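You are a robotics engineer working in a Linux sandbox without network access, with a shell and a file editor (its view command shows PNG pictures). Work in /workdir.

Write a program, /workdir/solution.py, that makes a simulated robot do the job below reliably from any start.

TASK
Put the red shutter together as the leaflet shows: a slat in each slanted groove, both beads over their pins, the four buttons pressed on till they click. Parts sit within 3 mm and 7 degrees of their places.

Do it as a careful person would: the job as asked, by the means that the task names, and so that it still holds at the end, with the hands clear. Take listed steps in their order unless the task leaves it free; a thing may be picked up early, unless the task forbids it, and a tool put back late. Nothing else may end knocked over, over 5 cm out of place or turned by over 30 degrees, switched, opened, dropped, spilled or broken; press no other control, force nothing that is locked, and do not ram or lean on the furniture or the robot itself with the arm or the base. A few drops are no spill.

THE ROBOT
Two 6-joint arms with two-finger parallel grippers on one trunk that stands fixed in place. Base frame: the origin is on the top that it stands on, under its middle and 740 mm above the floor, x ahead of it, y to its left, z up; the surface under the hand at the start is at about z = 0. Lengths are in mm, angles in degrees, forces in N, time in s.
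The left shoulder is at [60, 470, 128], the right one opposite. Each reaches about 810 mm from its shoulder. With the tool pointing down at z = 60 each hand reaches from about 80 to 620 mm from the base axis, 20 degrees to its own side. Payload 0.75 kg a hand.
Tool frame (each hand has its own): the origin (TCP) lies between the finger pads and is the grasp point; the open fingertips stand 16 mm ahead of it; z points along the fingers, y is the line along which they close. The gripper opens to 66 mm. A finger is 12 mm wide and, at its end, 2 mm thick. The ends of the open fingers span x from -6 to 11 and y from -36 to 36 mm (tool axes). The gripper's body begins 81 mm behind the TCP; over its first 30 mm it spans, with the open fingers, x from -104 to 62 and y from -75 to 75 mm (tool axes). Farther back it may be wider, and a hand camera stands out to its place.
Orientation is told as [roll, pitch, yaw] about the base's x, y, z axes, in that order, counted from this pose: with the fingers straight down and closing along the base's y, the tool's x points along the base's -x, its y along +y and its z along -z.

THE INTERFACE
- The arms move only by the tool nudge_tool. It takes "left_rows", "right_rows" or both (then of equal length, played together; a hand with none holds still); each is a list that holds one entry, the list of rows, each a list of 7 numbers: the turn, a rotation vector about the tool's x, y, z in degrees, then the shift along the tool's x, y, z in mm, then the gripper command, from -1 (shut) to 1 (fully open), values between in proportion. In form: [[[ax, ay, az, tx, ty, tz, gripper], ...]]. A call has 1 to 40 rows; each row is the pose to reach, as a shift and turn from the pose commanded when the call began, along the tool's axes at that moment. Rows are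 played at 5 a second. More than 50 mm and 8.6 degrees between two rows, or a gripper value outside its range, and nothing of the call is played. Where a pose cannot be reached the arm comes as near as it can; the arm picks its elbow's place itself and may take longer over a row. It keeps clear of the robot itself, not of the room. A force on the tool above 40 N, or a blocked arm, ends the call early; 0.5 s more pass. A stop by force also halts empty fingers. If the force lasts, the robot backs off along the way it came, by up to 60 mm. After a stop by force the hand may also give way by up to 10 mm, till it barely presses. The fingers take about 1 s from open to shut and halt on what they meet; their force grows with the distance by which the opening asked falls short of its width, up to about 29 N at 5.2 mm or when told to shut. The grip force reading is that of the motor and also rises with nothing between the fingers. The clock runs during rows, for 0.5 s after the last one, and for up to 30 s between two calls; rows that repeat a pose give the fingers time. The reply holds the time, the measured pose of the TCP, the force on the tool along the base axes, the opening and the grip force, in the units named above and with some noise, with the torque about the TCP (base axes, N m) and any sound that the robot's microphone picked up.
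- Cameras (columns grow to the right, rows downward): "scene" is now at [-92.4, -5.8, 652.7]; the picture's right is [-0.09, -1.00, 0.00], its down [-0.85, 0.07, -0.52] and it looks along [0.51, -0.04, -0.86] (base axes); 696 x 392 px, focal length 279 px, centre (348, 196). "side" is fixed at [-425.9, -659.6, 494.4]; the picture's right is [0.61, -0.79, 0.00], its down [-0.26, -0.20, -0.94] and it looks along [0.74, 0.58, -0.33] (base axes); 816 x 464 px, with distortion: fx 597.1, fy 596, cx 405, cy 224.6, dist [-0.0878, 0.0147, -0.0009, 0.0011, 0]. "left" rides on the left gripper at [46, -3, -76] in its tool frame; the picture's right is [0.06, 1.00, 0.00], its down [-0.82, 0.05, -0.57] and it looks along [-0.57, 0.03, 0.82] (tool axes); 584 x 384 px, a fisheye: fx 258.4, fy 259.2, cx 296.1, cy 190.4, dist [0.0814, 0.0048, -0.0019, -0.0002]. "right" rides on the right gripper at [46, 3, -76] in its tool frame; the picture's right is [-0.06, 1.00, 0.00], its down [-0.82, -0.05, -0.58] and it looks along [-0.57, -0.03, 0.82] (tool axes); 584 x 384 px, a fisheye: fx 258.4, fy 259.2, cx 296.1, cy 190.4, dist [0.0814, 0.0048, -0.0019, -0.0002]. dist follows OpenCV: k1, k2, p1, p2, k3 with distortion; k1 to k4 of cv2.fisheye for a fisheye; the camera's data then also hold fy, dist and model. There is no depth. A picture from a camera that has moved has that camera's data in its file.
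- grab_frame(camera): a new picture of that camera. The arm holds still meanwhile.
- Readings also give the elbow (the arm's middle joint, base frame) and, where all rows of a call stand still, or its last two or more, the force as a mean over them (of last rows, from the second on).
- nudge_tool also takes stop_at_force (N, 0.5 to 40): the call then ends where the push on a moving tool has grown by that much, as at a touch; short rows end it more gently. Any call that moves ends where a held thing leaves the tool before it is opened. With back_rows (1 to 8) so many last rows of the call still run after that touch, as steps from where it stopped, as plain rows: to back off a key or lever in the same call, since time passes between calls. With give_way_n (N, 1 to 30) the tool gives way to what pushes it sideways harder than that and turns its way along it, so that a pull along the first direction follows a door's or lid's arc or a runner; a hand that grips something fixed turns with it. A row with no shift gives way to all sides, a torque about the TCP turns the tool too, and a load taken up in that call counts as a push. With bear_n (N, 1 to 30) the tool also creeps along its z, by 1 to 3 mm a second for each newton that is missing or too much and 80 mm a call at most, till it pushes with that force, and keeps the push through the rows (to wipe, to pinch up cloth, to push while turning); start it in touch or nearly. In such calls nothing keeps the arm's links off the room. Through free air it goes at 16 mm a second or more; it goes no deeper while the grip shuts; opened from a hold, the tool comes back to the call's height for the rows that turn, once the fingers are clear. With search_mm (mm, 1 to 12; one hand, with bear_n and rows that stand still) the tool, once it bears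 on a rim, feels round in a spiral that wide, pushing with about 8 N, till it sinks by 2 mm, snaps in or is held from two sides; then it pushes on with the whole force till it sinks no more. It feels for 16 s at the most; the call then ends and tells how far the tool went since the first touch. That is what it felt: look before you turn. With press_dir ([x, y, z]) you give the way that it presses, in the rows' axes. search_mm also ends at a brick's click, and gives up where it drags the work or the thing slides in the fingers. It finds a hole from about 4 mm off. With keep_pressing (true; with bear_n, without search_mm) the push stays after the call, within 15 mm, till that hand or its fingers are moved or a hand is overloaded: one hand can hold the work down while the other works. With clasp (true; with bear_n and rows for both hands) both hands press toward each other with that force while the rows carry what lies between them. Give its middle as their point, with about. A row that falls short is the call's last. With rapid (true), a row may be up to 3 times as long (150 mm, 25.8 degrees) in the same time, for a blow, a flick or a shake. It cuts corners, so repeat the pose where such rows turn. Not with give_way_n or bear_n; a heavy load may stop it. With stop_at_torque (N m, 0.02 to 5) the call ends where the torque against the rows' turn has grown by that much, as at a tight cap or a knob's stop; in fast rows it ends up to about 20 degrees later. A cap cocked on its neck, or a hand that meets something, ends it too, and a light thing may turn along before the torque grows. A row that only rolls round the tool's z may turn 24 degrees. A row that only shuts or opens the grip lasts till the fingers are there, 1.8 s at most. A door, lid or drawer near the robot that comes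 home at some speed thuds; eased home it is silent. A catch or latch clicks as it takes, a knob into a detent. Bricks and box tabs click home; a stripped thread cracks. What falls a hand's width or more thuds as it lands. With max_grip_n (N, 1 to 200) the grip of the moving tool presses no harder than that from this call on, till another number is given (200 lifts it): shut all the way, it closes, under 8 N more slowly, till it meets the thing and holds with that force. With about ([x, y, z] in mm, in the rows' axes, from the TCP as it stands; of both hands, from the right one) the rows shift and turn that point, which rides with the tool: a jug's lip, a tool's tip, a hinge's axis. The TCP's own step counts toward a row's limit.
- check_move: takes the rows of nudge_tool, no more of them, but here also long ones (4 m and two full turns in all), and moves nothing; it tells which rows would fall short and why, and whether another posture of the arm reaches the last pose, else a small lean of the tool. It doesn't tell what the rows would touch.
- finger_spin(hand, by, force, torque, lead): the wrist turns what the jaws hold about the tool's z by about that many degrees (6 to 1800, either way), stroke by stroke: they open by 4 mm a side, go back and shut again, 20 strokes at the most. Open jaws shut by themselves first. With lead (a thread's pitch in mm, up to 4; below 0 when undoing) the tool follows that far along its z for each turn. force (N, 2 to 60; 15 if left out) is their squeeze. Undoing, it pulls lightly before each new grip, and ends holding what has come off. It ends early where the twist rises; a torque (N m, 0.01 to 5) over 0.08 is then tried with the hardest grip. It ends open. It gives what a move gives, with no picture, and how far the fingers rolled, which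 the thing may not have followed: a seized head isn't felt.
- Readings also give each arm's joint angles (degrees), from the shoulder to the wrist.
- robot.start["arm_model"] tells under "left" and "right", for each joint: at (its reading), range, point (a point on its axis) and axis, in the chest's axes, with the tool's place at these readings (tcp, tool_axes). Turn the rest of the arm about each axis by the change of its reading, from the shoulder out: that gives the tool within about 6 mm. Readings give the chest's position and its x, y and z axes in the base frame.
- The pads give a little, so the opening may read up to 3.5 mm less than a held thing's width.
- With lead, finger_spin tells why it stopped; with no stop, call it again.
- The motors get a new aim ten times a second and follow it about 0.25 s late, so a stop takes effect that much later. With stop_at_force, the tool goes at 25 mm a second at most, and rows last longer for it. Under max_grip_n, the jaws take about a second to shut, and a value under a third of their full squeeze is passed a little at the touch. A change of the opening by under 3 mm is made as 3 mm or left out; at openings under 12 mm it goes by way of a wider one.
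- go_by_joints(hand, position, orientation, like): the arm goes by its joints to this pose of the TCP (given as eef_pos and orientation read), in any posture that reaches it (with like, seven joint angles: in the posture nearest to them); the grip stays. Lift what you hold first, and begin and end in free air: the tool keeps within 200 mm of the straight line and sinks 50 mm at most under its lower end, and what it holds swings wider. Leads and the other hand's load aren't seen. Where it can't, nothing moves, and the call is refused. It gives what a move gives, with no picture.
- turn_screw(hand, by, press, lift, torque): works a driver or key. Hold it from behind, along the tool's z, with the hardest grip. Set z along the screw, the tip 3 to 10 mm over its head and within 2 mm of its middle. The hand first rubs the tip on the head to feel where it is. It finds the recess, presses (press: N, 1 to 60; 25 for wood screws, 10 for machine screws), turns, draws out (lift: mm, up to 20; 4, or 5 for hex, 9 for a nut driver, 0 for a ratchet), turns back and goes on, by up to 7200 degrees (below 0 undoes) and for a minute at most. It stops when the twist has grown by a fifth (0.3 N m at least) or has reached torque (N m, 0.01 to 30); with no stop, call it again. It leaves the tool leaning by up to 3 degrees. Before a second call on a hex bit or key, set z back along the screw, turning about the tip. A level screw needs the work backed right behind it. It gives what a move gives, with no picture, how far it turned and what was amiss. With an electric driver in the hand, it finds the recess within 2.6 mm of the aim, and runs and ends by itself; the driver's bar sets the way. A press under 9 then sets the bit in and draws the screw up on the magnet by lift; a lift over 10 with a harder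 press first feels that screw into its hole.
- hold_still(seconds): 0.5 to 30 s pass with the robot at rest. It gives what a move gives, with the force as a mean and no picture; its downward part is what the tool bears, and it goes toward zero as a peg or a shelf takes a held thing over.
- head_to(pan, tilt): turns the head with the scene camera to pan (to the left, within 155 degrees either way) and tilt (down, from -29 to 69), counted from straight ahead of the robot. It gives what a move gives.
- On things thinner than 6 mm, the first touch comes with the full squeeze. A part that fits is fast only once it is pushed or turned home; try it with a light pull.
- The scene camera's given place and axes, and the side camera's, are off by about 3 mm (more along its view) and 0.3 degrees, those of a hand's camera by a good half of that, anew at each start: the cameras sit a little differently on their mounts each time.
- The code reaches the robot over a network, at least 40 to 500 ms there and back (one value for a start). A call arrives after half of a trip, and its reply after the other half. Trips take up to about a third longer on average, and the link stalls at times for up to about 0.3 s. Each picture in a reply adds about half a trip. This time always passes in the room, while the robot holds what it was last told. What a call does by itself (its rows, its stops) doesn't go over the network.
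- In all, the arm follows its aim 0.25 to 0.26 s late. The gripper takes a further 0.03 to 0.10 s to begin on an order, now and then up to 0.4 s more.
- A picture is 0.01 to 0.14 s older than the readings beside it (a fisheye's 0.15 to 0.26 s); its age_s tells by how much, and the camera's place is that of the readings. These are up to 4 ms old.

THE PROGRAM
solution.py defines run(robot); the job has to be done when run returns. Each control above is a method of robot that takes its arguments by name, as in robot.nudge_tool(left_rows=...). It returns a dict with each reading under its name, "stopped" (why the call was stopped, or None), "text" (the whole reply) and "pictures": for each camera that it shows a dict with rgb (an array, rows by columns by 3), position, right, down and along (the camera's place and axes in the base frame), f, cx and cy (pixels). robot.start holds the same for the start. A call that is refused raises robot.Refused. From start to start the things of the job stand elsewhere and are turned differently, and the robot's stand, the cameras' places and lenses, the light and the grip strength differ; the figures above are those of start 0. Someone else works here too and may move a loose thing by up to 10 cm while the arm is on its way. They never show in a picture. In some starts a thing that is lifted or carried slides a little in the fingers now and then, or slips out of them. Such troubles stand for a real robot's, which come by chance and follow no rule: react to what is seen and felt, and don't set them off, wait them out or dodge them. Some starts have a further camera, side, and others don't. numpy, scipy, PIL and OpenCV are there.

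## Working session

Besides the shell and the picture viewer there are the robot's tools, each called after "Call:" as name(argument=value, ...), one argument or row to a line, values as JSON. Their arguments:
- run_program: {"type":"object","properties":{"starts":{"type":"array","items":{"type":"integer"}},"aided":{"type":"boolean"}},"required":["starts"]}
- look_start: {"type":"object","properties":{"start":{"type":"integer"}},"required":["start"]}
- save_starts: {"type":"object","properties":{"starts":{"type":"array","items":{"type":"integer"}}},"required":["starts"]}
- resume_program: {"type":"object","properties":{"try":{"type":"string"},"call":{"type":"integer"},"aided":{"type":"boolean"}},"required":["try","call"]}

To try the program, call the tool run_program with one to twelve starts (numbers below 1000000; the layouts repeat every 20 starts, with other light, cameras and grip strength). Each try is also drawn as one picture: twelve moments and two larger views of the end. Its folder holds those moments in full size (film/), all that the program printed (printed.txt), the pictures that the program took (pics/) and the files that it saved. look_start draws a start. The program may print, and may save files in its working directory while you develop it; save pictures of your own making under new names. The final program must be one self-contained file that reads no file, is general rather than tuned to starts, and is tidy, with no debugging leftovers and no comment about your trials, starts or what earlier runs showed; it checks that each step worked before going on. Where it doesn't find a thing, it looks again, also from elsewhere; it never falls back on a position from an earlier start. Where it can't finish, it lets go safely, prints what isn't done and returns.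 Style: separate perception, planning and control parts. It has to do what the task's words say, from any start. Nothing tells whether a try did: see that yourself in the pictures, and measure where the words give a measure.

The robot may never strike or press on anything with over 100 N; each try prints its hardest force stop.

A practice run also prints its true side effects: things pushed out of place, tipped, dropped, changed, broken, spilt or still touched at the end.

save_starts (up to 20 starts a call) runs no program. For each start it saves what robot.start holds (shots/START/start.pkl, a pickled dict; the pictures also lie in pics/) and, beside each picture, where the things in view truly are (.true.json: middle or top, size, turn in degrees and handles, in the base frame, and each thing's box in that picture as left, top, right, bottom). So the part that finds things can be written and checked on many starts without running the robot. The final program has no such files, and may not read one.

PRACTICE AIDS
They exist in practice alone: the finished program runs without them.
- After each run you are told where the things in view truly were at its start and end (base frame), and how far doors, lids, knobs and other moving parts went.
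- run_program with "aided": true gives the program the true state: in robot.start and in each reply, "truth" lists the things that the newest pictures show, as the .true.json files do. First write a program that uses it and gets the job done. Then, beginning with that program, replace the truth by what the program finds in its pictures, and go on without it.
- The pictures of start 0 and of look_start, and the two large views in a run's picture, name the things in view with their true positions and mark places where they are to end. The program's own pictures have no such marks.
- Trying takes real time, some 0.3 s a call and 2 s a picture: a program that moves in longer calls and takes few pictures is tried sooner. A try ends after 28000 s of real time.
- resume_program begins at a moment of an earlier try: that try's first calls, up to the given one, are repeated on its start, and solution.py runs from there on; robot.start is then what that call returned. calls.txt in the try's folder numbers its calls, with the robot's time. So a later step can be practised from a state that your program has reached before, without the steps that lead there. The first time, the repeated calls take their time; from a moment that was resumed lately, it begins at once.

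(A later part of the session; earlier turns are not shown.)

```bash
cd /workdir && cat src/00_head.py src/a_geometry.py src/b_parts.py src/c_vision.py src/d_shapes.py
```

```text
import copy
import functools
import itertools

import cv2
import numpy as np
from scipy.spatial.transform import Rotation
from scipy.stats import qmc

# ============================== geometry ==============================

X, Y, Z = np.eye(3)
DOWN = np.diag([-1.0, 1.0, -1.0])       # tool axes with the fingers straight down


def pose(position=(0, 0, 0), turn=(0, 0, 0)):
    """4 x 4 transform from a shift and a rotation vector in degrees."""
    out = np.eye(4)
    out[:3, :3] = cv2.Rodrigues(np.radians(np.asarray(turn, float)))[0]
    out[:3, 3] = position
    return out


def turned(vector):
    return pose(turn=vector)


def from_axes(rotation, position):
    out = np.eye(4)
    u, _, v = np.linalg.svd(np.asarray(rotation, float))
    out[:3, :3], out[:3, 3] = u @ v, position
    return out


def tool_pose(position, angles=(0, 0, 0)):
    """Tool pose from a position and [roll, pitch, yaw] as the robot tells them."""
    return from_axes(Rotation.from_euler("xyz", angles, degrees=True).as_matrix() @ DOWN, position)


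def inv(t):
    out = np.eye(4)
    out[:3, :3] = t[:3, :3].T
    out[:3, 3] = -t[:3, :3].T @ t[:3, 3]
    return out


def apply(t, points):
    return np.asarray(points, float) @ t[:3, :3].T + t[:3, 3]


def turn_of(t):
    return Rotation.from_matrix(t[:3, :3]).as_rotvec(degrees=True)


def gap(a, b):
    """Shift and turn that lead from pose a to pose b, along the axes that both are given in."""
    return np.r_[b[:3, 3] - a[:3, 3], turn_of(b @ inv(a))]


def nudged(t, step):
    """Pose t after the shift and turn that gap() tells."""
    out = turned(step[3:]) @ t
    out[:3, 3] = t[:3, 3] + step[:3]
    return out


def steps_between(a, b, most_shift, most_turn):
    """Evenly spaced poses that lead from a to b, the last of them b."""
    way = gap(a, b)
    count = int(np.ceil(max(norm(way[:3]) / most_shift, norm(way[3:]) / most_turn, 1e-6)))
    return [nudged(a, way * i / count) for i in range(1, count + 1)]


def shifted(t, shift):
    return pose(shift) @ t


def lifted(place, by):
    return place @ pose((0, 0, by))


def unit(v):
    v = np.asarray(v, float)
    return v / np.maximum(np.linalg.norm(v, axis=-1, keepdims=True), 1e-9)


def norm(v):
    return float(np.linalg.norm(v))


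def heading(t):
    return float(np.degrees(np.arctan2(t[1, 0], t[0, 0])))


def box_distance(local, half):
    over = np.abs(local) - half
    return np.linalg.norm(np.maximum(over, 0), axis=-1) + np.minimum(over.max(-1), 0)


class Box:
    """A block: the pose of its middle and its size."""

    def __init__(self, place, size):
        self.place, self.half = place, np.asarray(size, float) / 2

    @staticmethod
    def between(low, high):
        low, high = np.minimum(low, high), np.maximum(low, high)
        return Box(pose((low + high) / 2), high - low)

    def moved(self, t):
        return Box(t @ self.place, 2 * self.half)

    def grown(self, by):
        return Box(self.place, 2 * (self.half + by))

    def distance(self, points):
        return box_distance(apply(inv(self.place), points), self.half)

    def surface(self, spacing):
        steps = [np.linspace(-1, 1, 1 + int(np.ceil(2 * h / spacing))) for h in self.half]
        grid = np.stack(np.meshgrid(*steps), -1).reshape(-1, 3)
        return apply(self.place, grid[np.abs(grid).max(1) == 1] * self.half)

    def hides(self, points, eye):
        """Whether the block lies between each point and the eye."""
        back = inv(self.place)
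        start = apply(back, points)
        way = apply(back, eye) - start
        way = np.where(np.abs(way) < 1e-9, 1e-9, way)
        a, b = (-self.half - start) / way, (self.half - start) / way
        enter, leave = np.minimum(a, b).max(-1), np.maximum(a, b).min(-1)
        return (enter < leave) & (leave > 0) & (enter < 1)



# ============================== the kit ==============================
# Frame axes: origin on the table under its middle, y along it and away from the heart, z up.
# A part's axes: origin in its middle, x along it, z up as it is to be taken.

FRAME_TOP, FRAME_FOOT = 51.0, 9.0
SLANT = 30.0
MOUTHS = -119.4 + 33.0 * np.arange(9)
SLAT = np.array([158.0, 7.0, 36.0])
BEAD = np.array([350.0, 27.0, 9.0])
BUTTON = np.array([18.0, 18.0, 16.0])
STILE, PIN_SPAN, PIN_TOP = 86.5, 130.0, 70.0
COMB_FLOOR, REST_TOP = 6.0, 12.0
GROOVE_DEPTH = 21.8                     # down the slant, from a groove's mouth to the middle of its slat

SIZES = {"slat": SLAT, "flat slat": SLAT[[0, 2, 1]], "bead": BEAD, "button": BUTTON}
FORMS = {"slat": ("slat", "flat slat"), "bead": ("bead",), "button": ("button",)}       # how a kind of part may lie
COUNTS = {"slat": 9, "bead": 2, "button": 4}

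GROOVES = [pose((0, y, FRAME_TOP), (SLANT, 0, 0)) @ pose((0, 0, -GROOVE_DEPTH)) for y in MOUTHS]
BEAD_SEATS = [pose((s * STILE, 0, FRAME_TOP + BEAD[2] / 2), (0, 0, 90)) for s in (1, -1)]
BUTTON_SEATS = [pose((s * STILE, t * PIN_SPAN, FRAME_TOP + BEAD[2] + BUTTON[2] / 2)) for s in (1, -1) for t in (-1, 1)]

SEATS = {"slat": GROOVES, "bead": BEAD_SEATS, "button": BUTTON_SEATS}

FRAME_BLOCKS = [Box.between((70 * s, -200, FRAME_FOOT), (100 * s, 200, FRAME_TOP)) for s in (1, -1)] + [
    Box.between((-70, -200, FRAME_FOOT), (70, -135.5, FRAME_TOP)),
    Box.between((-70, 180.4, FRAME_FOOT), (70, 200, FRAME_TOP))]
PINS = [Box(pose((*seat[:2, 3], (FRAME_TOP + PIN_TOP) / 2)), (6, 6, PIN_TOP - FRAME_TOP)) for seat in BUTTON_SEATS]
JIG = [block for s in (1, -1) for block in (Box.between((-113, 166 * s, 0), (113, 200 * s, 27)),
                                            Box.between((-32, 200 * s, 0), (32, 213 * s, 27)))]
STANDS = {"slat": [Box.between((-60, -22, -24), (60, 22, -18))]     # what a part waits on, in its own axes
          + [Box.between((43 * s, -22, -24), (60 * s, 22, -5)) for s in (1, -1)],
          "bead": [Box.between((-94, -28, -16.5), (94, 28, -4.5))]}
LEAFLET = Box(pose((193, 0, 135), (0, 29, 0)), (6, 414, 310))       # it stands somewhere along y


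def kind_of(form):
    return form.split()[-1]


# ============================== perception ==============================

GAMMA = 1.5
BLOOM = 0.4                 # by about so many pixels blur makes a thing look larger or smaller all round
VITAL = 0.55                # so much of a vital edge has to show
BRIGHTNESS = 150            # a darker picture is brightened to this


class View:
    """A picture with its camera's lens and the place that the robot gives for it."""

    def __init__(self, picture):
        self.rgb = cv2.GaussianBlur(np.asarray(picture["rgb"], np.float32) ** GAMMA, (0, 0), 0.6) ** (1 / GAMMA)
        self.size = np.array(self.rgb.shape[1::-1])
        self.rgb *= np.clip(BRIGHTNESS / (np.percentile(self.rgb.max(-1), 80) + 1), 1, 2.5)
        self.focal = np.array([picture["f"], picture.get("fy", picture["f"])], float)
        self.centre = np.array([picture["cx"], picture["cy"]], float) - 0.5
        self.fisheye = picture.get("model") == "fisheye"
        self.k = np.r_[picture.get("dist", []), np.zeros(4)][:4]
        axes = np.array([picture["right"], picture["down"], picture["along"]], float).T
        self.place = from_axes(axes, picture["position"])
        self.finger_line = 0.3 * self.size[1] * self.fisheye        # below this row, black is a finger that hides things

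    def bend(self, t):
        t2, k = t * t, self.k
        return 1 + t2 * (k[0] + t2 * (k[1] + t2 * (k[2] + t2 * k[3])))

    def pixels(self, points):
        """Where points, given in the camera's axes, show."""
        if self.fisheye:
            off = np.hypot(points[..., 0], points[..., 1]) + 1e-9
            angle = np.minimum(np.arctan2(off, points[..., 2]), 1.6)
            scale = angle * self.bend(angle) / off
        else:
            scale = 1 / np.maximum(points[..., 2], 1e-3)
        return points[..., :2] * scale[..., None] * self.focal + self.centre

    def rays(self, pixels):
        flat = (np.asarray(pixels, float) - self.centre) / self.focal
        off = np.linalg.norm(flat, axis=-1, keepdims=True) + 1e-9
        angle = off if self.fisheye else np.arctan(off)
        for _ in range(10 if self.fisheye else 0):
            angle = off / self.bend(angle)
        return np.concatenate([flat / off * np.sin(angle), np.cos(angle)], -1)

    def on_level(self, pixels, height, place):
        """The points at that height which show at these pixels, with the camera at place."""
        way = self.rays(pixels) @ place[:3, :3].T
        return place[:3, 3] + way * ((height - place[2, 3]) / np.minimum(way[..., 2:], -1e-3))

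    def shows(self, pixels, margin=4):
        inside = ((pixels > margin) & (pixels < self.size - 1 - margin)).all(-1)
        if self.fisheye:
            inside &= np.linalg.norm(pixels - self.centre, axis=-1) < 0.5 * self.size[0] - margin
        return inside

    def colours(self, pixels):
        flat = pixels.reshape(-1, pixels.shape[-2], 2).astype(np.float32)
        out = cv2.remap(self.rgb, flat, None, cv2.INTER_LINEAR, borderMode=cv2.BORDER_REPLICATE)
        return out.reshape(pixels.shape[:-1] + (3,))


def ramp(value, low, high):
    return np.clip((value - low) / (high - low), 0, 1)


def red(c):
    return ramp((c[..., 0] - 2 * c[..., 1] + c[..., 2]) / (c[..., 0] + 40), 0.08, 0.2) * ramp(c[..., 0], 35, 55) \
        * ramp(c[..., 0] - c[..., 2], 15, 35)


def green(c):
    return ramp((2 * c[..., 1] - c[..., 0] - c[..., 2]) / (c[..., 1] + 30), 0.07, 0.14) \
        * ramp(c[..., 1] - c[..., 0], 0, 8)


def pale(c):
    top = c.max(-1)
    return (1 - ramp((top - c.min(-1)) / (top + 10), 0.3, 0.42)) * ramp(top, 70, 100) * (1 - green(c))


def black(c):
    tint = np.maximum(1.6 * (c[..., 0] - c[..., 1]), 4 * (c[..., 1] - np.maximum(c[..., 0], c[..., 2])))
    return 1 - ramp(np.maximum(c.max(-1), tint + 15), 55, 75)


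def edge(a, b, first, second, smooth=False, least=4):
    """Sample points along a straight edge, each with its direction and the normals of its two faces."""
    a, b = np.asarray(a, float), np.asarray(b, float)
    trim = min(1.5 / norm(b - a), 0.3)
    return [(a + t * (b - a), unit(b - a), unit(first), unit(second), np.full(3, smooth))
            for t in np.linspace(trim, 1 - trim, max(least, int(norm(b - a) / 4)))]


def rim(middle, radius, count, first, second, smooth=False):
    """Sample points round a level circle between two faces, whose normals rise by these angles from outward."""
    outs = [np.array([np.cos(a), np.sin(a), 0]) for a in np.arange(count) * 2 * np.pi / count]
    normal = lambda out, rise: out * np.cos(np.radians(rise)) + Z * np.sin(np.radians(rise))
    return [(middle + radius * out, np.cross(Z, out), normal(out, first), normal(out, second), np.full(3, smooth)) for out in outs]


class Shape:
    """A solid's edges, its paint, and the blocks of it that may hide an edge.

    vital: groups of edges; if one of each group shows, the others may fade into a background of the same paint."""

    def __init__(self, edges, paint, solids=(), vital=()):
        self.points, self.along, self.first, self.second, smooth = np.concatenate(edges).transpose(1, 0, 2)
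        self.edge = np.repeat(np.arange(len(edges)), [len(samples) for samples in edges])
        self.smooth, self.paint, self.solids, self.vital = smooth[:, 0] > 0, paint, list(solids), vital

    def visible(self, view, seen, blockers):
        """Edge points in view, for the pose `seen` in the camera's axes: index, pixel, outward normal, crease."""
        eye = inv(seen)[:3, 3]
        sight = unit(eye - self.points)
        one, two = (sight * self.first).sum(1), (sight * self.second).sum(1)
        pixels = view.pixels(apply(seen, self.points))
        keep = np.where(self.smooth, one * two < 0, np.maximum(one, two) > 0.1) & view.shows(pixels)
        lifted = self.points + 0.3 * (self.first + self.second)
        for box in self.solids + [b.moved(inv(seen)) for b in blockers]:
            keep[keep] = ~box.hides(lifted[keep], eye)
        index = np.flatnonzero(keep)
        own = np.where(((one > 0.1) | (one > two))[index, None], self.first[index], self.second[index])
        other = self.first[index] + self.second[index] - own
        inward = own * (own * other).sum(1, keepdims=True) - other
        tangent = unit(view.pixels(apply(seen, self.points[index] + 0.2 * self.along[index])) - pixels[index])
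        normal = tangent[:, ::-1] * [1, -1]
        side = view.pixels(apply(seen, self.points[index] + 0.2 * inward)) - pixels[index]
        normal *= -np.sign((side * normal).sum(1, keepdims=True))
        return index, pixels[index], normal, np.minimum(one, two)[index] > 0


def find_edges(view, pixels, normals, crease, paint, reach):
    """Searches along each normal for where the paint ends: offset in pixels, found, hidden by a finger, faded."""
    steps = np.arange(-reach - 2.5, reach + 2.6, 0.5)
    strip = view.colours(pixels[:, None] + normals[:, None] * steps[:, None])
    inner = (strip[:, 0:-10] + strip[:, 1:-9] + strip[:, 2:-8]) / 3
    outer = (strip[:, 8:-2] + strip[:, 9:-1] + strip[:, 10:]) / 3
    change = inner - outer
    light = strip ** GAMMA
    slope = ((light[:, 4:-6] - light[:, 6:-4]) * unit(change)).sum(-1)
    offsets, by_fingers = steps[5:-5], pixels[:, 1] > view.finger_line
    score = np.minimum(np.linalg.norm(change, axis=-1), 90) * paint(inner) * (1 - black(outer) * by_fingers[:, None])
    score *= np.where(crease[:, None], change.sum(-1) > 0, 1)
    if reach > 6:
        score *= np.where(crease[:, None], 1, 1 - 0.6 * paint(outer))
    score *= 1 - 0.5 * (offsets / reach) ** 2
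    peak = (slope[:, 1:-1] >= slope[:, :-2]) & (slope[:, 1:-1] > slope[:, 2:])
    best = (score[:, 1:-1] * peak).argmax(1) + 1
    row = np.arange(len(best))
    before, at, after = slope[row, best - 1], slope[row, best], slope[row, best + 1]
    fine = 0.25 * (before - after) / np.minimum(before - 2 * at + after, -1e-6)
    found = (score[row, best] > 16) & peak[row, best - 1]
    middle = len(offsets) // 2
    hidden = np.maximum(black(inner[:, middle]), black(outer[:, middle])) * by_fingers > 0.5
    faded = paint(inner[:, middle]) * paint(outer[:, middle]) > 0.5
    return offsets[best] + np.clip(fine, -0.3, 0.3), found, hidden, faded


class Fit:
    """A pose in the camera's axes, with how well the picture bears it out.

    count: the edge points that match; share: their share; fair: their share of those that have not faded."""

    def __init__(self, seen, covariance, count=0, share=0.0, fair=0.0):
        self.seen, self.covariance, self.count, self.share, self.fair = seen, covariance, count, share, fair


def borne_out(shape, matched, tested):
    """The share of the tested points that match: edge by edge, and in all, where no edge counts for much more than another."""
    hits, tests = (np.bincount(shape.edge[points], minlength=shape.edge[-1] + 1) for points in (matched, tested))
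    shares, votes = hits / np.maximum(tests, 1), np.minimum(tests, 6)
    return shares, votes @ shares / max(votes.sum(), 1)


def fit_shape(view, shape, seen, spread, reaches=(8, 5, 3, 2), pivot=None, blockers=()):
    """Moves the shape from the pose `seen` till its edges lie on the picture's.

    spread holds the uncertainty of that pose: three shifts and three turns in the axes `pivot`."""
    pivot = np.eye(4) if pivot is None else pivot
    local, state, weight = inv(pivot) @ seen, np.zeros(7), 1 / np.r_[spread, BLOOM] ** 2
    placed = lambda s: pivot @ pose(s[:3], s[3:6]) @ local
    for reach in reaches:
        index, pixels, normals, crease = shape.visible(view, placed(state), blockers)
        if len(index) < 6:
            return Fit(seen, np.diag(spread) ** 2)
        offsets, found, hidden, faded = find_edges(view, pixels, normals, crease, shape.paint, reach)
        points, normals = shape.points[index[found]], normals[found]
        marks = pixels[found] + normals * offsets[found, None]
        misfit = lambda s: ((view.pixels(apply(placed(s), points)) - marks) * normals).sum(1) + s[6]
        for scale in (reach / 2, reach / 4, reach / 5):
            errors = misfit(state)
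            slopes = np.stack([(misfit(state + 0.01 * d) - errors) / 0.01 for d in np.eye(7)], 1)
            trust = 1 / (1 + (errors / scale) ** 2) ** 2 / (0.5 * reach) ** 2
            information = slopes.T @ (slopes * trust[:, None]) + np.diag(weight)
            state = state - np.linalg.solve(information, slopes.T @ (errors * trust) + weight * state)
    matched = index[found][np.abs(misfit(state)) < 0.8]
    shares, share = borne_out(shape, matched, index[found | ~hidden])
    fair = borne_out(shape, matched, index[found | ~hidden & ~faded])[1] if shape.vital else share
    fair *= all(shares[group].max() > VITAL for group in shape.vital)
    return Fit(placed(state), np.linalg.inv(information)[:6, :6], len(matched), share, fair)



def frame_shape():
    top, foot, edges = FRAME_TOP, FRAME_FOOT, []
    outer, inner, deep, first, last = 99.65, 70.27, 80.18, -135.5, 180.4
    for s in (1, -1):
        edges += [((outer * s, -200, top), (outer * s, 200, top), Z, s * X),
                  ((outer * s, -165, foot), (outer * s, 165, foot), -Z, s * X),
                  ((-outer, 199.7 * s, top), (outer, 199.7 * s, top), Z, s * Y),
                  ((inner * s, first, foot), (inner * s, 160, foot), -Z, -s * X)]
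        corners = np.r_[first, np.c_[MOUTHS - 6.5, MOUTHS + 6.5].ravel(), last]
        edges += [((inner * s, a, top), (inner * s, b, top), Z, -s * X) for a, b in corners.reshape(-1, 2)]
        for y in MOUTHS:
            edges += [((inner * s, y - 6.5, top), (deep * s, y - 6.5, top), Z, Y + Z),
                      ((inner * s, y + 6.5, top), (deep * s, y + 6.5, top), Z, -Y),
                      ((deep * s, y - 6.5, top), (deep * s, y + 6.5, top), Z, -s * X)]
    edges += [((-inner, first, top), (inner, first, top), Z, Y), ((-inner, last, top), (inner, last, top), Z, -Y),
              ((-inner, first, foot), (inner, first, foot), -Z, Y)]
    return Shape([edge(*e) for e in edges], red, FRAME_BLOCKS)


def top_edges(size):
    half = np.asarray(size) / 2
    return [edge((Z + out - along) * half, (Z + out + along) * half, Z, out) for out, along in ((X, Y), (-X, Y), (Y, X), (-Y, X))]


def end_edges(size):
    """The upper and lower edge of each end, of which those count that bound it in a picture."""
    half = np.asarray(size) / 2
    return [edge((end + face - Y) * half, (end + face + Y) * half, face, end, True, 12) for end in (X, -X) for face in (Z, -Z)]


def foot_edges(size):
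    """The middle part of each lower long edge, of which those count that bound a side in a picture."""
    half = np.asarray(size) * [0.22, 0.5, 0.5]
    return [edge((side - Z - X) * half, (side - Z + X) * half, side, -Z, True) for side in (Y, -Y)]


FRAME_SHAPE = frame_shape()
SLAT_SHAPE = Shape(top_edges(SLAT) + foot_edges(SLAT), pale, vital=([0, 1], [2, 4], [3, 5]))
SEATED_SLAT_SHAPE = Shape(top_edges(SLAT), pale, vital=([0], [1], [2, 3]))
FLAT_SHAPE = Shape(top_edges(SIZES["flat slat"]), pale, vital=([0], [1], [2], [3]))
HELD_SLAT_SHAPE = Shape(top_edges(SLAT)[2:] + end_edges(SLAT), pale, vital=([0], [1], [4, 5]))
BEAD_SHAPE = Shape(top_edges(BEAD - [0.5, 0.5, 0]) + [rim(X * s * PIN_SPAN + Z * 4.5, 3.6, 32, 90, 180) for s in (1, -1)], red)
CAP_SHAPE = Shape([rim(Z * 6.3, 8.0, 36, 80, 9)], pale)
BUTTON_SHAPE = Shape([rim(Z * 6.3, 8.0, 48, 80, 12, True) + rim(Z * 2.5, 8.8, 48, 12, 0, True), rim(-Z * 8, 8.5, 48, 0, -90, True)], pale)
SHAPES = {"slat": [SLAT_SHAPE], "flat slat": [FLAT_SHAPE], "bead": [BEAD_SHAPE], "button": [BUTTON_SHAPE, CAP_SHAPE]}
SEATED_SHAPES = {"slat": [SEATED_SLAT_SHAPE], "button": SHAPES["button"]}
HELD_SHAPES = {"slat": HELD_SLAT_SHAPE, "bead": BEAD_SHAPE, "button": BUTTON_SHAPE}
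```

```bash
cd /workdir && cat src/d_x_search.py src/d_y_bench.py src/e_kinematics.py
```

```text
class Plan:
    """A picture redrawn as seen from straight above, for one height: a square of the table."""

    def __init__(self, view, middle, side, height, step, ignored=()):
        self.middle, self.step, self.height = np.asarray(middle, float)[:2], step, height
        self.count = int(side / step) // 2 * 2 + 1
        spread = (np.arange(self.count) - self.count // 2) * step
        x, y = np.meshgrid(self.middle[0] + spread, self.middle[1] + spread)
        self.points = np.stack([x, y, np.full_like(x, height)], -1)
        local = apply(inv(view.place), self.points)
        pixels = view.pixels(local)
        self.rgb = view.colours(pixels)
        self.known = (view.shows(pixels, 1) & (local[..., 2] > 0)) * (1 - black(self.rgb))
        floor = view.place[:3, 3] + (self.points - view.place[:3, 3]) * view.place[2, 3] / (view.place[2, 3] - height)
        for block in ignored:
            self.known[block.hides(floor, view.place[:3, 3])] = 0

    def turned(self, image, yaw):
        turn = cv2.getRotationMatrix2D((self.count // 2,) * 2, float(yaw), 1)
        return cv2.warpAffine(np.float32(image), turn, (self.count, self.count))

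    def place(self, row, column, yaw):
        offset = (np.array([column, row]) - self.count // 2) * self.step
        return pose((*self.middle, self.height), (0, 0, yaw)) @ pose((*offset, 0))

    def mean(self, image, length, width, ahead=0.0, aside=0.0):
        """At each place, the mean over a strip that lies ahead of it and aside."""
        size = tuple(int(max(1, round(s / self.step)) // 2 * 2 + 1) for s in (length, width))
        shift = (-int(round(aside / self.step)), -int(round(ahead / self.step)))
        return np.roll(cv2.blur(image, size, borderType=cv2.BORDER_CONSTANT), shift, (0, 1))

    def bars(self, value, length, width, margin, least, yaws=range(-90, 90, 3)):
        """Bars of this size within which the value is higher than all round: their poses, best first."""
        found = []
        for yaw in yaws:
            known, image = self.turned(self.known, yaw), self.turned(value * self.known, yaw)
            strip = lambda *s: (self.mean(image, *s) + 1e-4) / (self.mean(known, *s) + 1e-2)
            thirds = [strip(length / 3, 0.6 * width, a * length / 3) for a in (-1, 0, 1)]
            inside = (np.minimum.reduce(thirds) + sum(thirds) / 3) / 2
            sides = np.maximum(*[strip(length, 4, 0, s * (width / 2 + margin)) for s in (1, -1)])
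            ends = sum(strip(12, 0.6 * width, s * (length / 2 + 8)) for s in (1, -1)) / 2
            score = inside - 0.75 * sides - 0.25 * ends
            peaks = (score > least) & (score >= cv2.dilate(score, np.ones((7, 15))))
            found += [(score[r, c], self.place(r, c, yaw)) for r, c in np.argwhere(peaks)]
        kept = []
        for score, place in sorted(found, key=lambda item: -item[0]):
            apart = [np.abs(apply(inv(other), place[:3, 3])) for _, other in kept]
            if all(a[0] > 0.8 * length or a[1] > width / 2 + 12 for a in apart):
                kept.append((score, place))
        return kept

    def dots(self, value, least):
        """Round spots of a button's size within which the value is higher than all round, best first."""
        reach = int(22 / self.step)
        radius = np.hypot(*np.mgrid[-reach:reach + 1, -reach:reach + 1]) * self.step
        over = lambda image, mask: cv2.filter2D(np.float32(image), -1, np.float32(mask / mask.sum()))
        ring = (radius > 16) & (radius < 21)
        score = over(value * self.known, radius < 9) - over(value * self.known, ring) / (over(self.known, ring) + 1e-3)
        plain = over(np.maximum(green(self.rgb), red(self.rgb)) * self.known, ring) > 0.55 * over(self.known, ring) + 0.1
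        peaks = (score > least) & (score >= cv2.dilate(score, np.uint8(radius < 15))) & plain
        return sorted(((score[r, c], self.place(r, c, 0)) for r, c in np.argwhere(peaks)), key=lambda item: -item[0])


def whiteness(rgb):
    return np.log(np.clip(rgb.min(-1), 60, None) / 60) * (1 - red(rgb))


def spot_frame(view):
    """The frame's rough pose: the best place for a red ring with a broad end."""
    plan, best = Plan(view, (330, 0), 1000, FRAME_TOP, 4), (0, None)
    for yaw in range(-21, 22, 3):
        paint = plan.turned(red(plan.rgb), yaw)
        ring = [plan.mean(paint, 24, 390, s * 85, 0) for s in (1, -1)]
        ring += [plan.mean(paint, 140, 56, 0, -168), plan.mean(paint, 140, 14, 0, 190)]
        around = [plan.mean(paint, 12, 390, 110, 0), plan.mean(paint, 70, 280, -30, 22)]
        around += [plan.mean(paint, 190, 16, 0, s * 212) for s in (1, -1)]
        score = (sum(ring) - sum(around)) / 4
        row, column = np.unravel_index(score.argmax(), score.shape)
        if score[row, column] > best[0]:
            best = (score[row, column], shifted(plan.place(row, column, yaw), -Z * FRAME_TOP))
    return best


def spot_leaflet(view, frame):
    """The leaflet, which stands behind the frame: a block round the best place for a pale sheet."""
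    shifts, half = np.arange(-500, 501, 5.0), int(LEAFLET.half[1] / 5)
    y, z = np.meshgrid(shifts, np.linspace(-70, 145, 30))
    pixels = view.pixels(apply(inv(view.place) @ frame @ LEAFLET.place, np.stack([0 * y, y, z], -1)))
    shown = view.shows(pixels)
    profile = (pale(view.colours(pixels)) * shown).sum(0) / (shown.sum(0) + 1)
    window = np.r_[-np.ones(8), np.ones(8), np.full(2 * half - 15, 0.3), np.ones(8), -np.ones(8)]
    shift = shifts[np.convolve(profile, window, "same").argmax()]
    return Box(frame @ shifted(LEAFLET.place, Y * shift), 2 * LEAFLET.half + Y * 20)

CONVINCING, LIKELY = 0.8, 0.7           # shares of a shape's edges that a picture bears out

# How far a part may be from a guess, in shifts and turns; the likeliest case comes first.
LYING = {"slat": ([12, 5, 0.4, 0.5, 0.2, 2], [8, 5, 4, 6, 3, 2]),
         "flat slat": ([8, 6, 0.3, 0.3, 0.2, 3], [8, 8, 8, 12, 6, 3]),
         "bead": ([5, 5, 0.4, 0.5, 0.2, 2], [6, 6, 5, 8, 2, 2]),
         "button": ([6, 6, 0.1, 0.1, 0.1, 0.1],)}
CARRIED = ([3, 1.5, 3, 0.2, 0.5, 0.5], [4, 1.5, 5, 0.2, 4, 0.5])
HELD = {"slat": ([2.5, 1.5, 0.3, 0.2, 0.5, 0.5], [2.5, 1.5, 0.5, 0.2, 2.5, 0.5], CARRIED[1]),
        "bead": ([3, 1.5, 3, 0.2, 2.5, 0.5],),
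        "button": ([2, 1, 0.2, 0.1, 0.5, 0.1],)}
OFFERED = ([2, 2, 2, 0.5, 0.5, 0.5], [4, 4, 4, 1, 3, 3])
SEATED = {"slat": ([1, 1, 4, 1, 1, 0.3], [1.5, 1, 12, 2, 4, 0.3]), "button": ([1, 1, 4, 1, 1, 0.3],)}

TOPS = {"slat": [COMB_FLOOR + SLAT[2]], "flat slat": [7, 28, 50], "bead": [REST_TOP + BEAD[2]], "button": [BUTTON[2]]}


def is_likely(fit):
    return fit.fair > LIKELY and fit.count >= 15


def fit_in(view, shape, place, spread, reaches, blockers=(), pivot=None, tries=0):
    """Fits a shape from a guess in the base frame, and from other starts round it till one is convincing.

    The spread counts along the axes of the pivot, or else of the guess."""
    back = inv(view.place)
    pivot, blockers = back @ (place if pivot is None else pivot), [block.moved(back) for block in blockers]
    best = fit_shape(view, shape, back @ place, spread, reaches, pivot, blockers)
    along = np.outer([1, -1, 2, -2, 3, -3, 4, -4], np.eye(6)[0])
    around = (2 * qmc.Halton(6, scramble=False).random(tries + 1)[1:] - 1) * np.linspace(1.5, 4, tries)[:, None]
    for step in np.vstack([along, around]) * spread if tries else []:
        if is_likely(best) and best.share >= CONVINCING:
            break
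        fit = fit_shape(view, shape, pivot @ pose(step[:3], step[3:]) @ inv(pivot) @ back @ place, spread, reaches, pivot, blockers)
        best = max(best, fit, key=lambda fit: (is_likely(fit), fit.share * min(fit.count, 30)))
    best.place = view.place @ best.seen
    return best


def best_along(view, shape, fit, step, spread, blockers=(), pivot=None):
    """For a shape that looks much the same a step or two along: the fit that matches most."""
    fits = [fit_in(view, shape, fit.place @ pose(step * count), spread, (6, 4, 3, 2), blockers, pivot) for count in (0, -1, 1, -2, 2)]
    return max(fits, key=lambda fit: fit.count)


def fit_part(view, shapes, place, spreads, blockers=(), pivot=None):
    """The best likely fit of one of a part's shapes, or None. A later spread has to give a clearly better one."""
    best = None
    for spread in spreads:
        least = best.fair + 0.1 if best else LIKELY
        fits = [fit_in(view, shape, place, spread, (14, 10, 7, 5, 3, 2), blockers, pivot, 24) for shape in shapes if least < 1]
        best = max((fit for fit in fits if is_likely(fit) and fit.fair > least), key=lambda fit: fit.share, default=best)
    return best


class Part:
    """A part: its form, where it was last seen, the seat that it is meant for, and whether it is in."""

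    def __init__(self, form, place):
        self.form, self.kind, self.place, self.seat, self.seated = form, kind_of(form), place, None, False

    def block(self):
        return Box(self.place, SIZES[self.form])


class Bench:
    """What is known of the things on the table, and how pictures keep that up to date."""

    def __init__(self, view, arms):
        self.arms, self.parts, self.stands = arms, [], []
        self.feet, self.post = robot_feet([arm.chain for arm in arms]), rod(Z * 90, view.place[:3, 3], 50)
        self.frame = self.leaflet = self.calibration = None

    def find_frame(self, view):
        score, rough = spot_frame(view)
        if score < 0.5:
            return False
        fit = fit_in(view, FRAME_SHAPE, rough, [6, 6, 3, 0.4, 0.4, 2], (5, 3, 2))
        if fit.share < 0.5:
            return False
        self.frame = pose((*fit.place[:2, 3], 0), (0, 0, heading(fit.place)))
        self.leaflet = spot_leaflet(view, self.frame)
        self.calibration = Calibration(self.arms, self.frame)
        return True

    def resting(self, without=()):
        return [p for p in self.parts if p not in without and all(p is not arm.part for arm in self.arms)]

    def loose(self, kind):
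        return [p for p in self.resting() if p.kind == kind and not p.seated]

    def free_seats(self, kind):
        return [seat for seat in SEATS[kind] if not any(p.seated and p.seat is seat for p in self.parts)]

    def forget(self, part, near):
        """Gives up what is known of a part, and of loose ones like it that may have been moved with it."""
        close = [p for p in self.loose(part.kind) if norm(p.place[:2, 3] - near[:2]) < 150]
        self.parts = [p for p in self.parts if p is not part and p not in close]

    def lacking(self, kind):
        return COUNTS[kind] - sum(part.kind == kind for part in self.parts)

    def frame_blocks(self, grown=0.0):
        return [block.moved(self.frame).grown(grown) for block in FRAME_BLOCKS]

    def obstacles(self, without=()):
        fixed = self.feet + [self.post, self.leaflet] + [block.moved(self.frame) for block in PINS + JIG + FRAME_BLOCKS]
        return fixed + self.stands + [p.block() for p in self.resting(without)]

    def blockers(self, arm, view, without=None):
        """What may hide an edge from this hand's camera."""
        out = [p.block().grown(0.8) for p in self.resting([without])]
        if arm.part and arm.part is not without:
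            out.append(Box(view.tool @ arm.held, SIZES[arm.part.form]).grown(2))
        return out

    def see_frame(self, arm, view):
        """The frame's pose as this picture has it, or else as it is known; the calibration learns from it."""
        if not self.free_seats("bead"):
            return self.frame
        blockers = self.blockers(arm, view)
        if self.calibration.count(arm) < 4:
            fit = fit_in(view, FRAME_SHAPE, self.frame, [5, 5, 5, 3, 3, 3], (30, 22, 15, 10, 6, 4, 3, 2), blockers, view.place, 20)
            fit = best_along(view, FRAME_SHAPE, fit, Y * (MOUTHS[1] - MOUTHS[0]), [5, 5, 5, 3, 3, 3], blockers, view.place)
        else:
            fit = fit_in(view, FRAME_SHAPE, self.frame, [1.5, 1.5, 1.5, 0.4, 0.4, 0.4], (8, 5, 3, 2), blockers, view.place, 12)
        if fit.share < LIKELY or fit.count < 60:
            return self.frame
        self.calibration.learn_frame(arm, view.joints, fit)
        arm.locate(view)
        self.frame = self.calibration.frame()
        return view.place @ fit.seen

    def see_loose(self, arm, view, part):
        """Finds a part near where it was last seen."""
        fit = fit_part(view, SHAPES[part.form], part.place, LYING[part.form], self.blockers(arm, view, part) + self.frame_blocks())
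        if fit:
            part.place = fit.place
        return bool(fit)

    def see_held(self, arm, view, spreads=None):
        """Finds how the part sits in the fingers."""
        kind = arm.part.kind
        fit = fit_part(view, [HELD_SHAPES[kind]], view.tool @ arm.held, spreads or HELD[kind], pivot=view.tool)
        if fit:
            if kind == "bead":
                fit = best_along(view, BEAD_SHAPE, fit, X * 3, HELD[kind][0], pivot=view.tool)
            if kind == "slat":
                self.calibration.learn_grip(arm, fit.seen)
            arm.held = arm.chain.mount @ fit.seen
        return bool(fit)

    @staticmethod
    def see_offered(view, place):
        """The pose of a slat that the other hand holds out at about this place."""
        view.finger_line = np.inf
        fit = fit_part(view, [HELD_SLAT_SHAPE], place, OFFERED)
        return fit.place if fit else place

    def see_seated(self, arm, view, part):
        """How high the part stands in the seat that it should be in, or None."""
        target = self.see_frame(arm, view) @ part.seat
        blockers = self.blockers(arm, view, part) + self.frame_blocks(-1)[2:]
        fit = fit_part(view, SEATED_SHAPES[part.kind], target, SEATED[part.kind], blockers)
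        return fit and max(apply(inv(target) @ fit.place, X * end * SIZES[part.kind] / 2)[2] for end in (1, -1))

    def spot(self, view, form, middle, side, step):
        """Rough poses, best first, of what looks like a loose part of this form in a square of the table."""
        (length, width, height), ignored, found = SIZES[form], [self.leaflet] + self.feet, []
        if form == "flat slat":
            ignored += [p.block().grown(2) for p in self.resting()]
        else:
            ignored.append(Box.between((-104, -204, 0), (104, 204, PIN_TOP)).moved(self.frame))
        for top in TOPS[form]:
            if form == "button":
                plan = Plan(view, middle, side, top - 6, step, ignored + [p.block().grown(5) for p in self.loose("slat")])
                found += [(score, lifted(place, 6)) for score, place in plan.dots(whiteness(plan.rgb), 0.15)]
            else:
                plan = Plan(view, middle, side, top, step, ignored)
                found += plan.bars(red(plan.rgb), length, width, 11, 0.6) if form == "bead" else \
                    plan.bars(whiteness(plan.rgb), length, width, 5, 0.22)
        return [Part(form, lifted(place, -height / 2)) for _, place in sorted(found, key=lambda item: -item[0])]

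    def is_new(self, part):
        middle = part.place[:3, 3]
        return self.leaflet.distance(middle) > 30 and all(
            p.block().distance(middle) > (8 if p.form == part.form else 1) for p in self.resting())

    def hints(self, view, form):
        """What the scene camera takes for loose parts of this form."""
        fit = fit_in(view, FRAME_SHAPE, self.frame, [4, 4, 4, 0.4, 0.4, 0.4], (5, 3, 2),
                     [p.block() for p in self.resting() if p.seated], view.place)
        if fit.share > 0.5:
            view.place = self.frame @ inv(fit.seen)
        found = self.spot(view, form, (250, 0), 1200, 3 if form == "bead" else 2)
        return [part for part in found if -150 < part.place[0, 3] < 700 and abs(part.place[1, 3]) < 590]

    def find(self, arm, view, form, near):
        """Adds the parts of this form that a hand's picture shows near a place, with what they stand on."""
        for part in self.spot(view, form, near, 640 if form == "bead" else 460, 1.5)[:10]:
            if self.lacking(part.kind) and self.is_new(part) and self.see_loose(arm, view, part) and self.is_new(part):
                self.parts.append(part)
                if form in STANDS and abs(part.place[2, 3] + SIZES[form][2] / 2 - TOPS[form][0]) < 3:
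                    self.stands += [block.moved(part.place) for block in STANDS[form]]

# ============================== planning ==============================

JOINTS = [0, 1, 3, 4, 5, 6]                 # the readings hold a seventh joint that never moves


class Chain:
    """Forward and inverse kinematics of one arm, in the base frame."""

    def __init__(self, model, chest, mount):
        self.home = np.array(model["at"])[JOINTS]
        self.limits = np.array(model["range"])[JOINTS]
        self.axes = unit(np.array(model["axis"])[JOINTS]) @ chest[:3, :3].T
        self.points = apply(chest, np.array(model["point"])[JOINTS])
        self.tool = chest @ from_axes(np.array(model["tool_axes"]).T, model["tcp"])
        self.shoulder, elbow, wrist = self.points[[1, 2, 4]]
        self.upper, self.fore, self.hand = norm(elbow - self.shoulder), norm(wrist - elbow), norm(self.tool[:3, 3] - wrist)
        self.home_fold = self.fold(wrist)
        self.offsets, self.stand, self.mount, self.as_read = np.zeros(6), np.eye(4), mount, self

    def corrected(self, errors):
        """This arm with errors in its joints' zeros, its camera's seat and its stand."""
        out = copy.copy(self)
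        out.offsets, out.mount = errors[:6], self.mount @ pose(errors[6:9], errors[9:12])
        out.stand = pose(self.shoulder + errors[12:15], errors[15:18]) @ pose(-self.shoulder)
        return out

    def frames(self, q):
        """The tool's pose, and each joint's axis and a point on it."""
        t, axes, points = self.stand, np.empty((6, 3)), np.empty((6, 3))
        for j, angle in enumerate(q + self.offsets - self.home):
            axes[j], points[j] = t[:3, :3] @ self.axes[j], apply(t, self.points[j])
            step = turned(self.axes[j] * angle)
            step[:3, 3] = self.points[j] - step[:3, :3] @ self.points[j]
            t = t @ step
        return t @ self.tool, axes, points

    def forward(self, q):
        return self.frames(q)[0]

    def jacobian(self, q):
        tool, axes, points = self.frames(q)
        return tool, np.vstack([np.radians(np.cross(axes, tool[:3, 3] - points)).T, axes.T])

    def fold(self, wrist):
        """Bearing, lean of the upper arm and bend of the elbow that bring the wrist to this point."""
        way = wrist - self.shoulder
        span = np.clip(norm(way), 30, self.upper + self.fore - 0.1)
        lean = np.arccos(way[2] / norm(way)) - np.arccos((self.upper ** 2 + span ** 2 - self.fore ** 2) / (2 * self.upper * span))
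        bend = np.arccos((span ** 2 - self.upper ** 2 - self.fore ** 2) / (2 * self.upper * self.fore))
        return np.degrees([np.arctan2(way[1], way[0]) * np.sign(self.axes[0, 2]), lean, bend])

    def posture(self, target):
        """Joint angles for this pose, with the elbow up and the wrist bent forward; or None."""
        wrist = apply(inv(self.stand) @ target, -Z * self.hand)
        if norm(wrist - self.shoulder) > self.upper + self.fore - 1:
            return None
        q = np.r_[self.home[:3] + self.fold(wrist) - self.home_fold, 0, 0, 0]
        straight, axes, _ = self.frames(q - self.offsets)
        signs = np.sign([axes[3] @ straight[:3, 2], axes[4] @ straight[:3, 1], axes[5] @ straight[:3, 2]])
        turn = Rotation.from_matrix(straight[:3, :3].T @ target[:3, :3] @ turned((0, 1e-3, 0))[:3, :3])
        q[3:] = turn.as_euler("ZYZ", degrees=True) * signs
        if q[4] < 0:
            q[3:] = q[3] + 180, -q[4], q[5] + 180
        return self.solve(target, (q - self.offsets + 180) % 360 - 180)

    def solve(self, target, q):
        """Joint angles near q that give this pose, or None."""
        q, scale = np.array(q, float), np.array([1, 1, 1, 4, 4, 4.0])
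        for _ in range(25):
            tool, jacobian = self.jacobian(q)
            error = gap(tool, target) * scale
            if norm(error) < 0.01:
                return q
            jacobian = jacobian * scale[:, None]
            step = np.linalg.solve(jacobian.T @ jacobian + 0.02 * np.eye(6), jacobian.T @ error)
            q += step * min(1, 15 / np.abs(step).max())
        return None

    def ease(self, q):
        """Degrees to the nearest joint limit, stretched elbow or straight wrist."""
        return min((q - self.limits[:, 0]).min(), (self.limits[:, 1] - q).min(),
                   q[2] - self.home[2] + self.home_fold[2] - 12, q[4] - 12)

    def loads(self, q):
        """Roughly the torque of the arm's weight about each joint, in N m."""
        tool, axes, points = self.frames(q)
        masses = [(1, 0.8, 0.3 * points[1] + 0.7 * points[2]), (2, 0.6, 0.5 * (points[2] + points[4])),
                  (4, 0.9, 0.5 * (points[4] + tool[:3, 3]))]
        out = np.zeros(6)
        for last, mass, place in masses:
            arms = np.cross(place - points[:last + 1], -Z * mass * 9.81e-3)
            out[:last + 1] += (arms * axes[:last + 1]).sum(1)
        return out


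class Calibration:
    """How the arms truly stand against their readings, and where the frame is: learnt from the hands' pictures."""

    ARM_SPREAD = [2.5] * 6 + [1.5, 1.5, 2, 0.2, 0.2, 0.2] + [1.2, 1.2, 1.2, 0.2, 0.2, 0.01]
    SPREAD = np.array(ARM_SPREAD * 2 + [5, 5, 0.4, 0.03, 0.03, 0.5])
    FLOOR = np.diag([0.35] * 3 + [0.07] * 3) ** 2

    def __init__(self, arms, frame):
        self.arms, self.first_frame = arms, frame
        self.values, self.sightings = np.zeros(len(self.SPREAD)), []

    def chain(self, arm, values):
        return arm.model.corrected(values[18 * self.arms.index(arm):][:18])

    def frame(self, values=None):
        return nudged(self.first_frame, (self.values if values is None else values)[-6:])

    def count(self, arm):
        return sum(sighting[0] is arm for sighting in self.sightings)

    def learn_grip(self, arm, seen):
        """A gripped part, seen at this pose from the camera, lies midway between the fingers."""
        self.learn(arm, lambda values: (self.chain(arm, values).mount @ seen)[1:2, 3] / 0.3)

    def learn_frame(self, arm, joints, fit):
        weight = np.linalg.inv(np.linalg.cholesky(fit.covariance + self.FLOOR))

        def misfit(values):
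            chain = self.chain(arm, values)
            off = inv(chain.forward(joints) @ chain.mount) @ self.frame(values) @ inv(fit.seen)
            return weight @ np.r_[off[:3, 3], turn_of(off)]

        self.learn(arm, misfit)

    def learn(self, arm, misfit):
        self.sightings.append([arm, misfit, None])
        young = self.count(arm) < 5
        for _ in range(3):
            information, pull = np.diag(self.SPREAD ** -2), self.values / self.SPREAD ** 2
            for sighting in self.sightings:
                errors = sighting[1](self.values)
                fresh = young and sighting[0] is arm
                if fresh or sighting[2] is None:
                    steps = 0.01 * np.eye(len(self.values))
                    sighting[2] = np.stack([sighting[1](self.values + step) - errors for step in steps], 1) / 0.01
                trust = 1 if fresh else 1 / (1 + errors @ errors / 60)
                information = information + trust * sighting[2].T @ sighting[2]
                pull = pull + trust * sighting[2].T @ errors
            self.values = self.values - np.linalg.solve(information, pull)
        for each in self.arms:
            each.chain = self.chain(each, self.values)
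```

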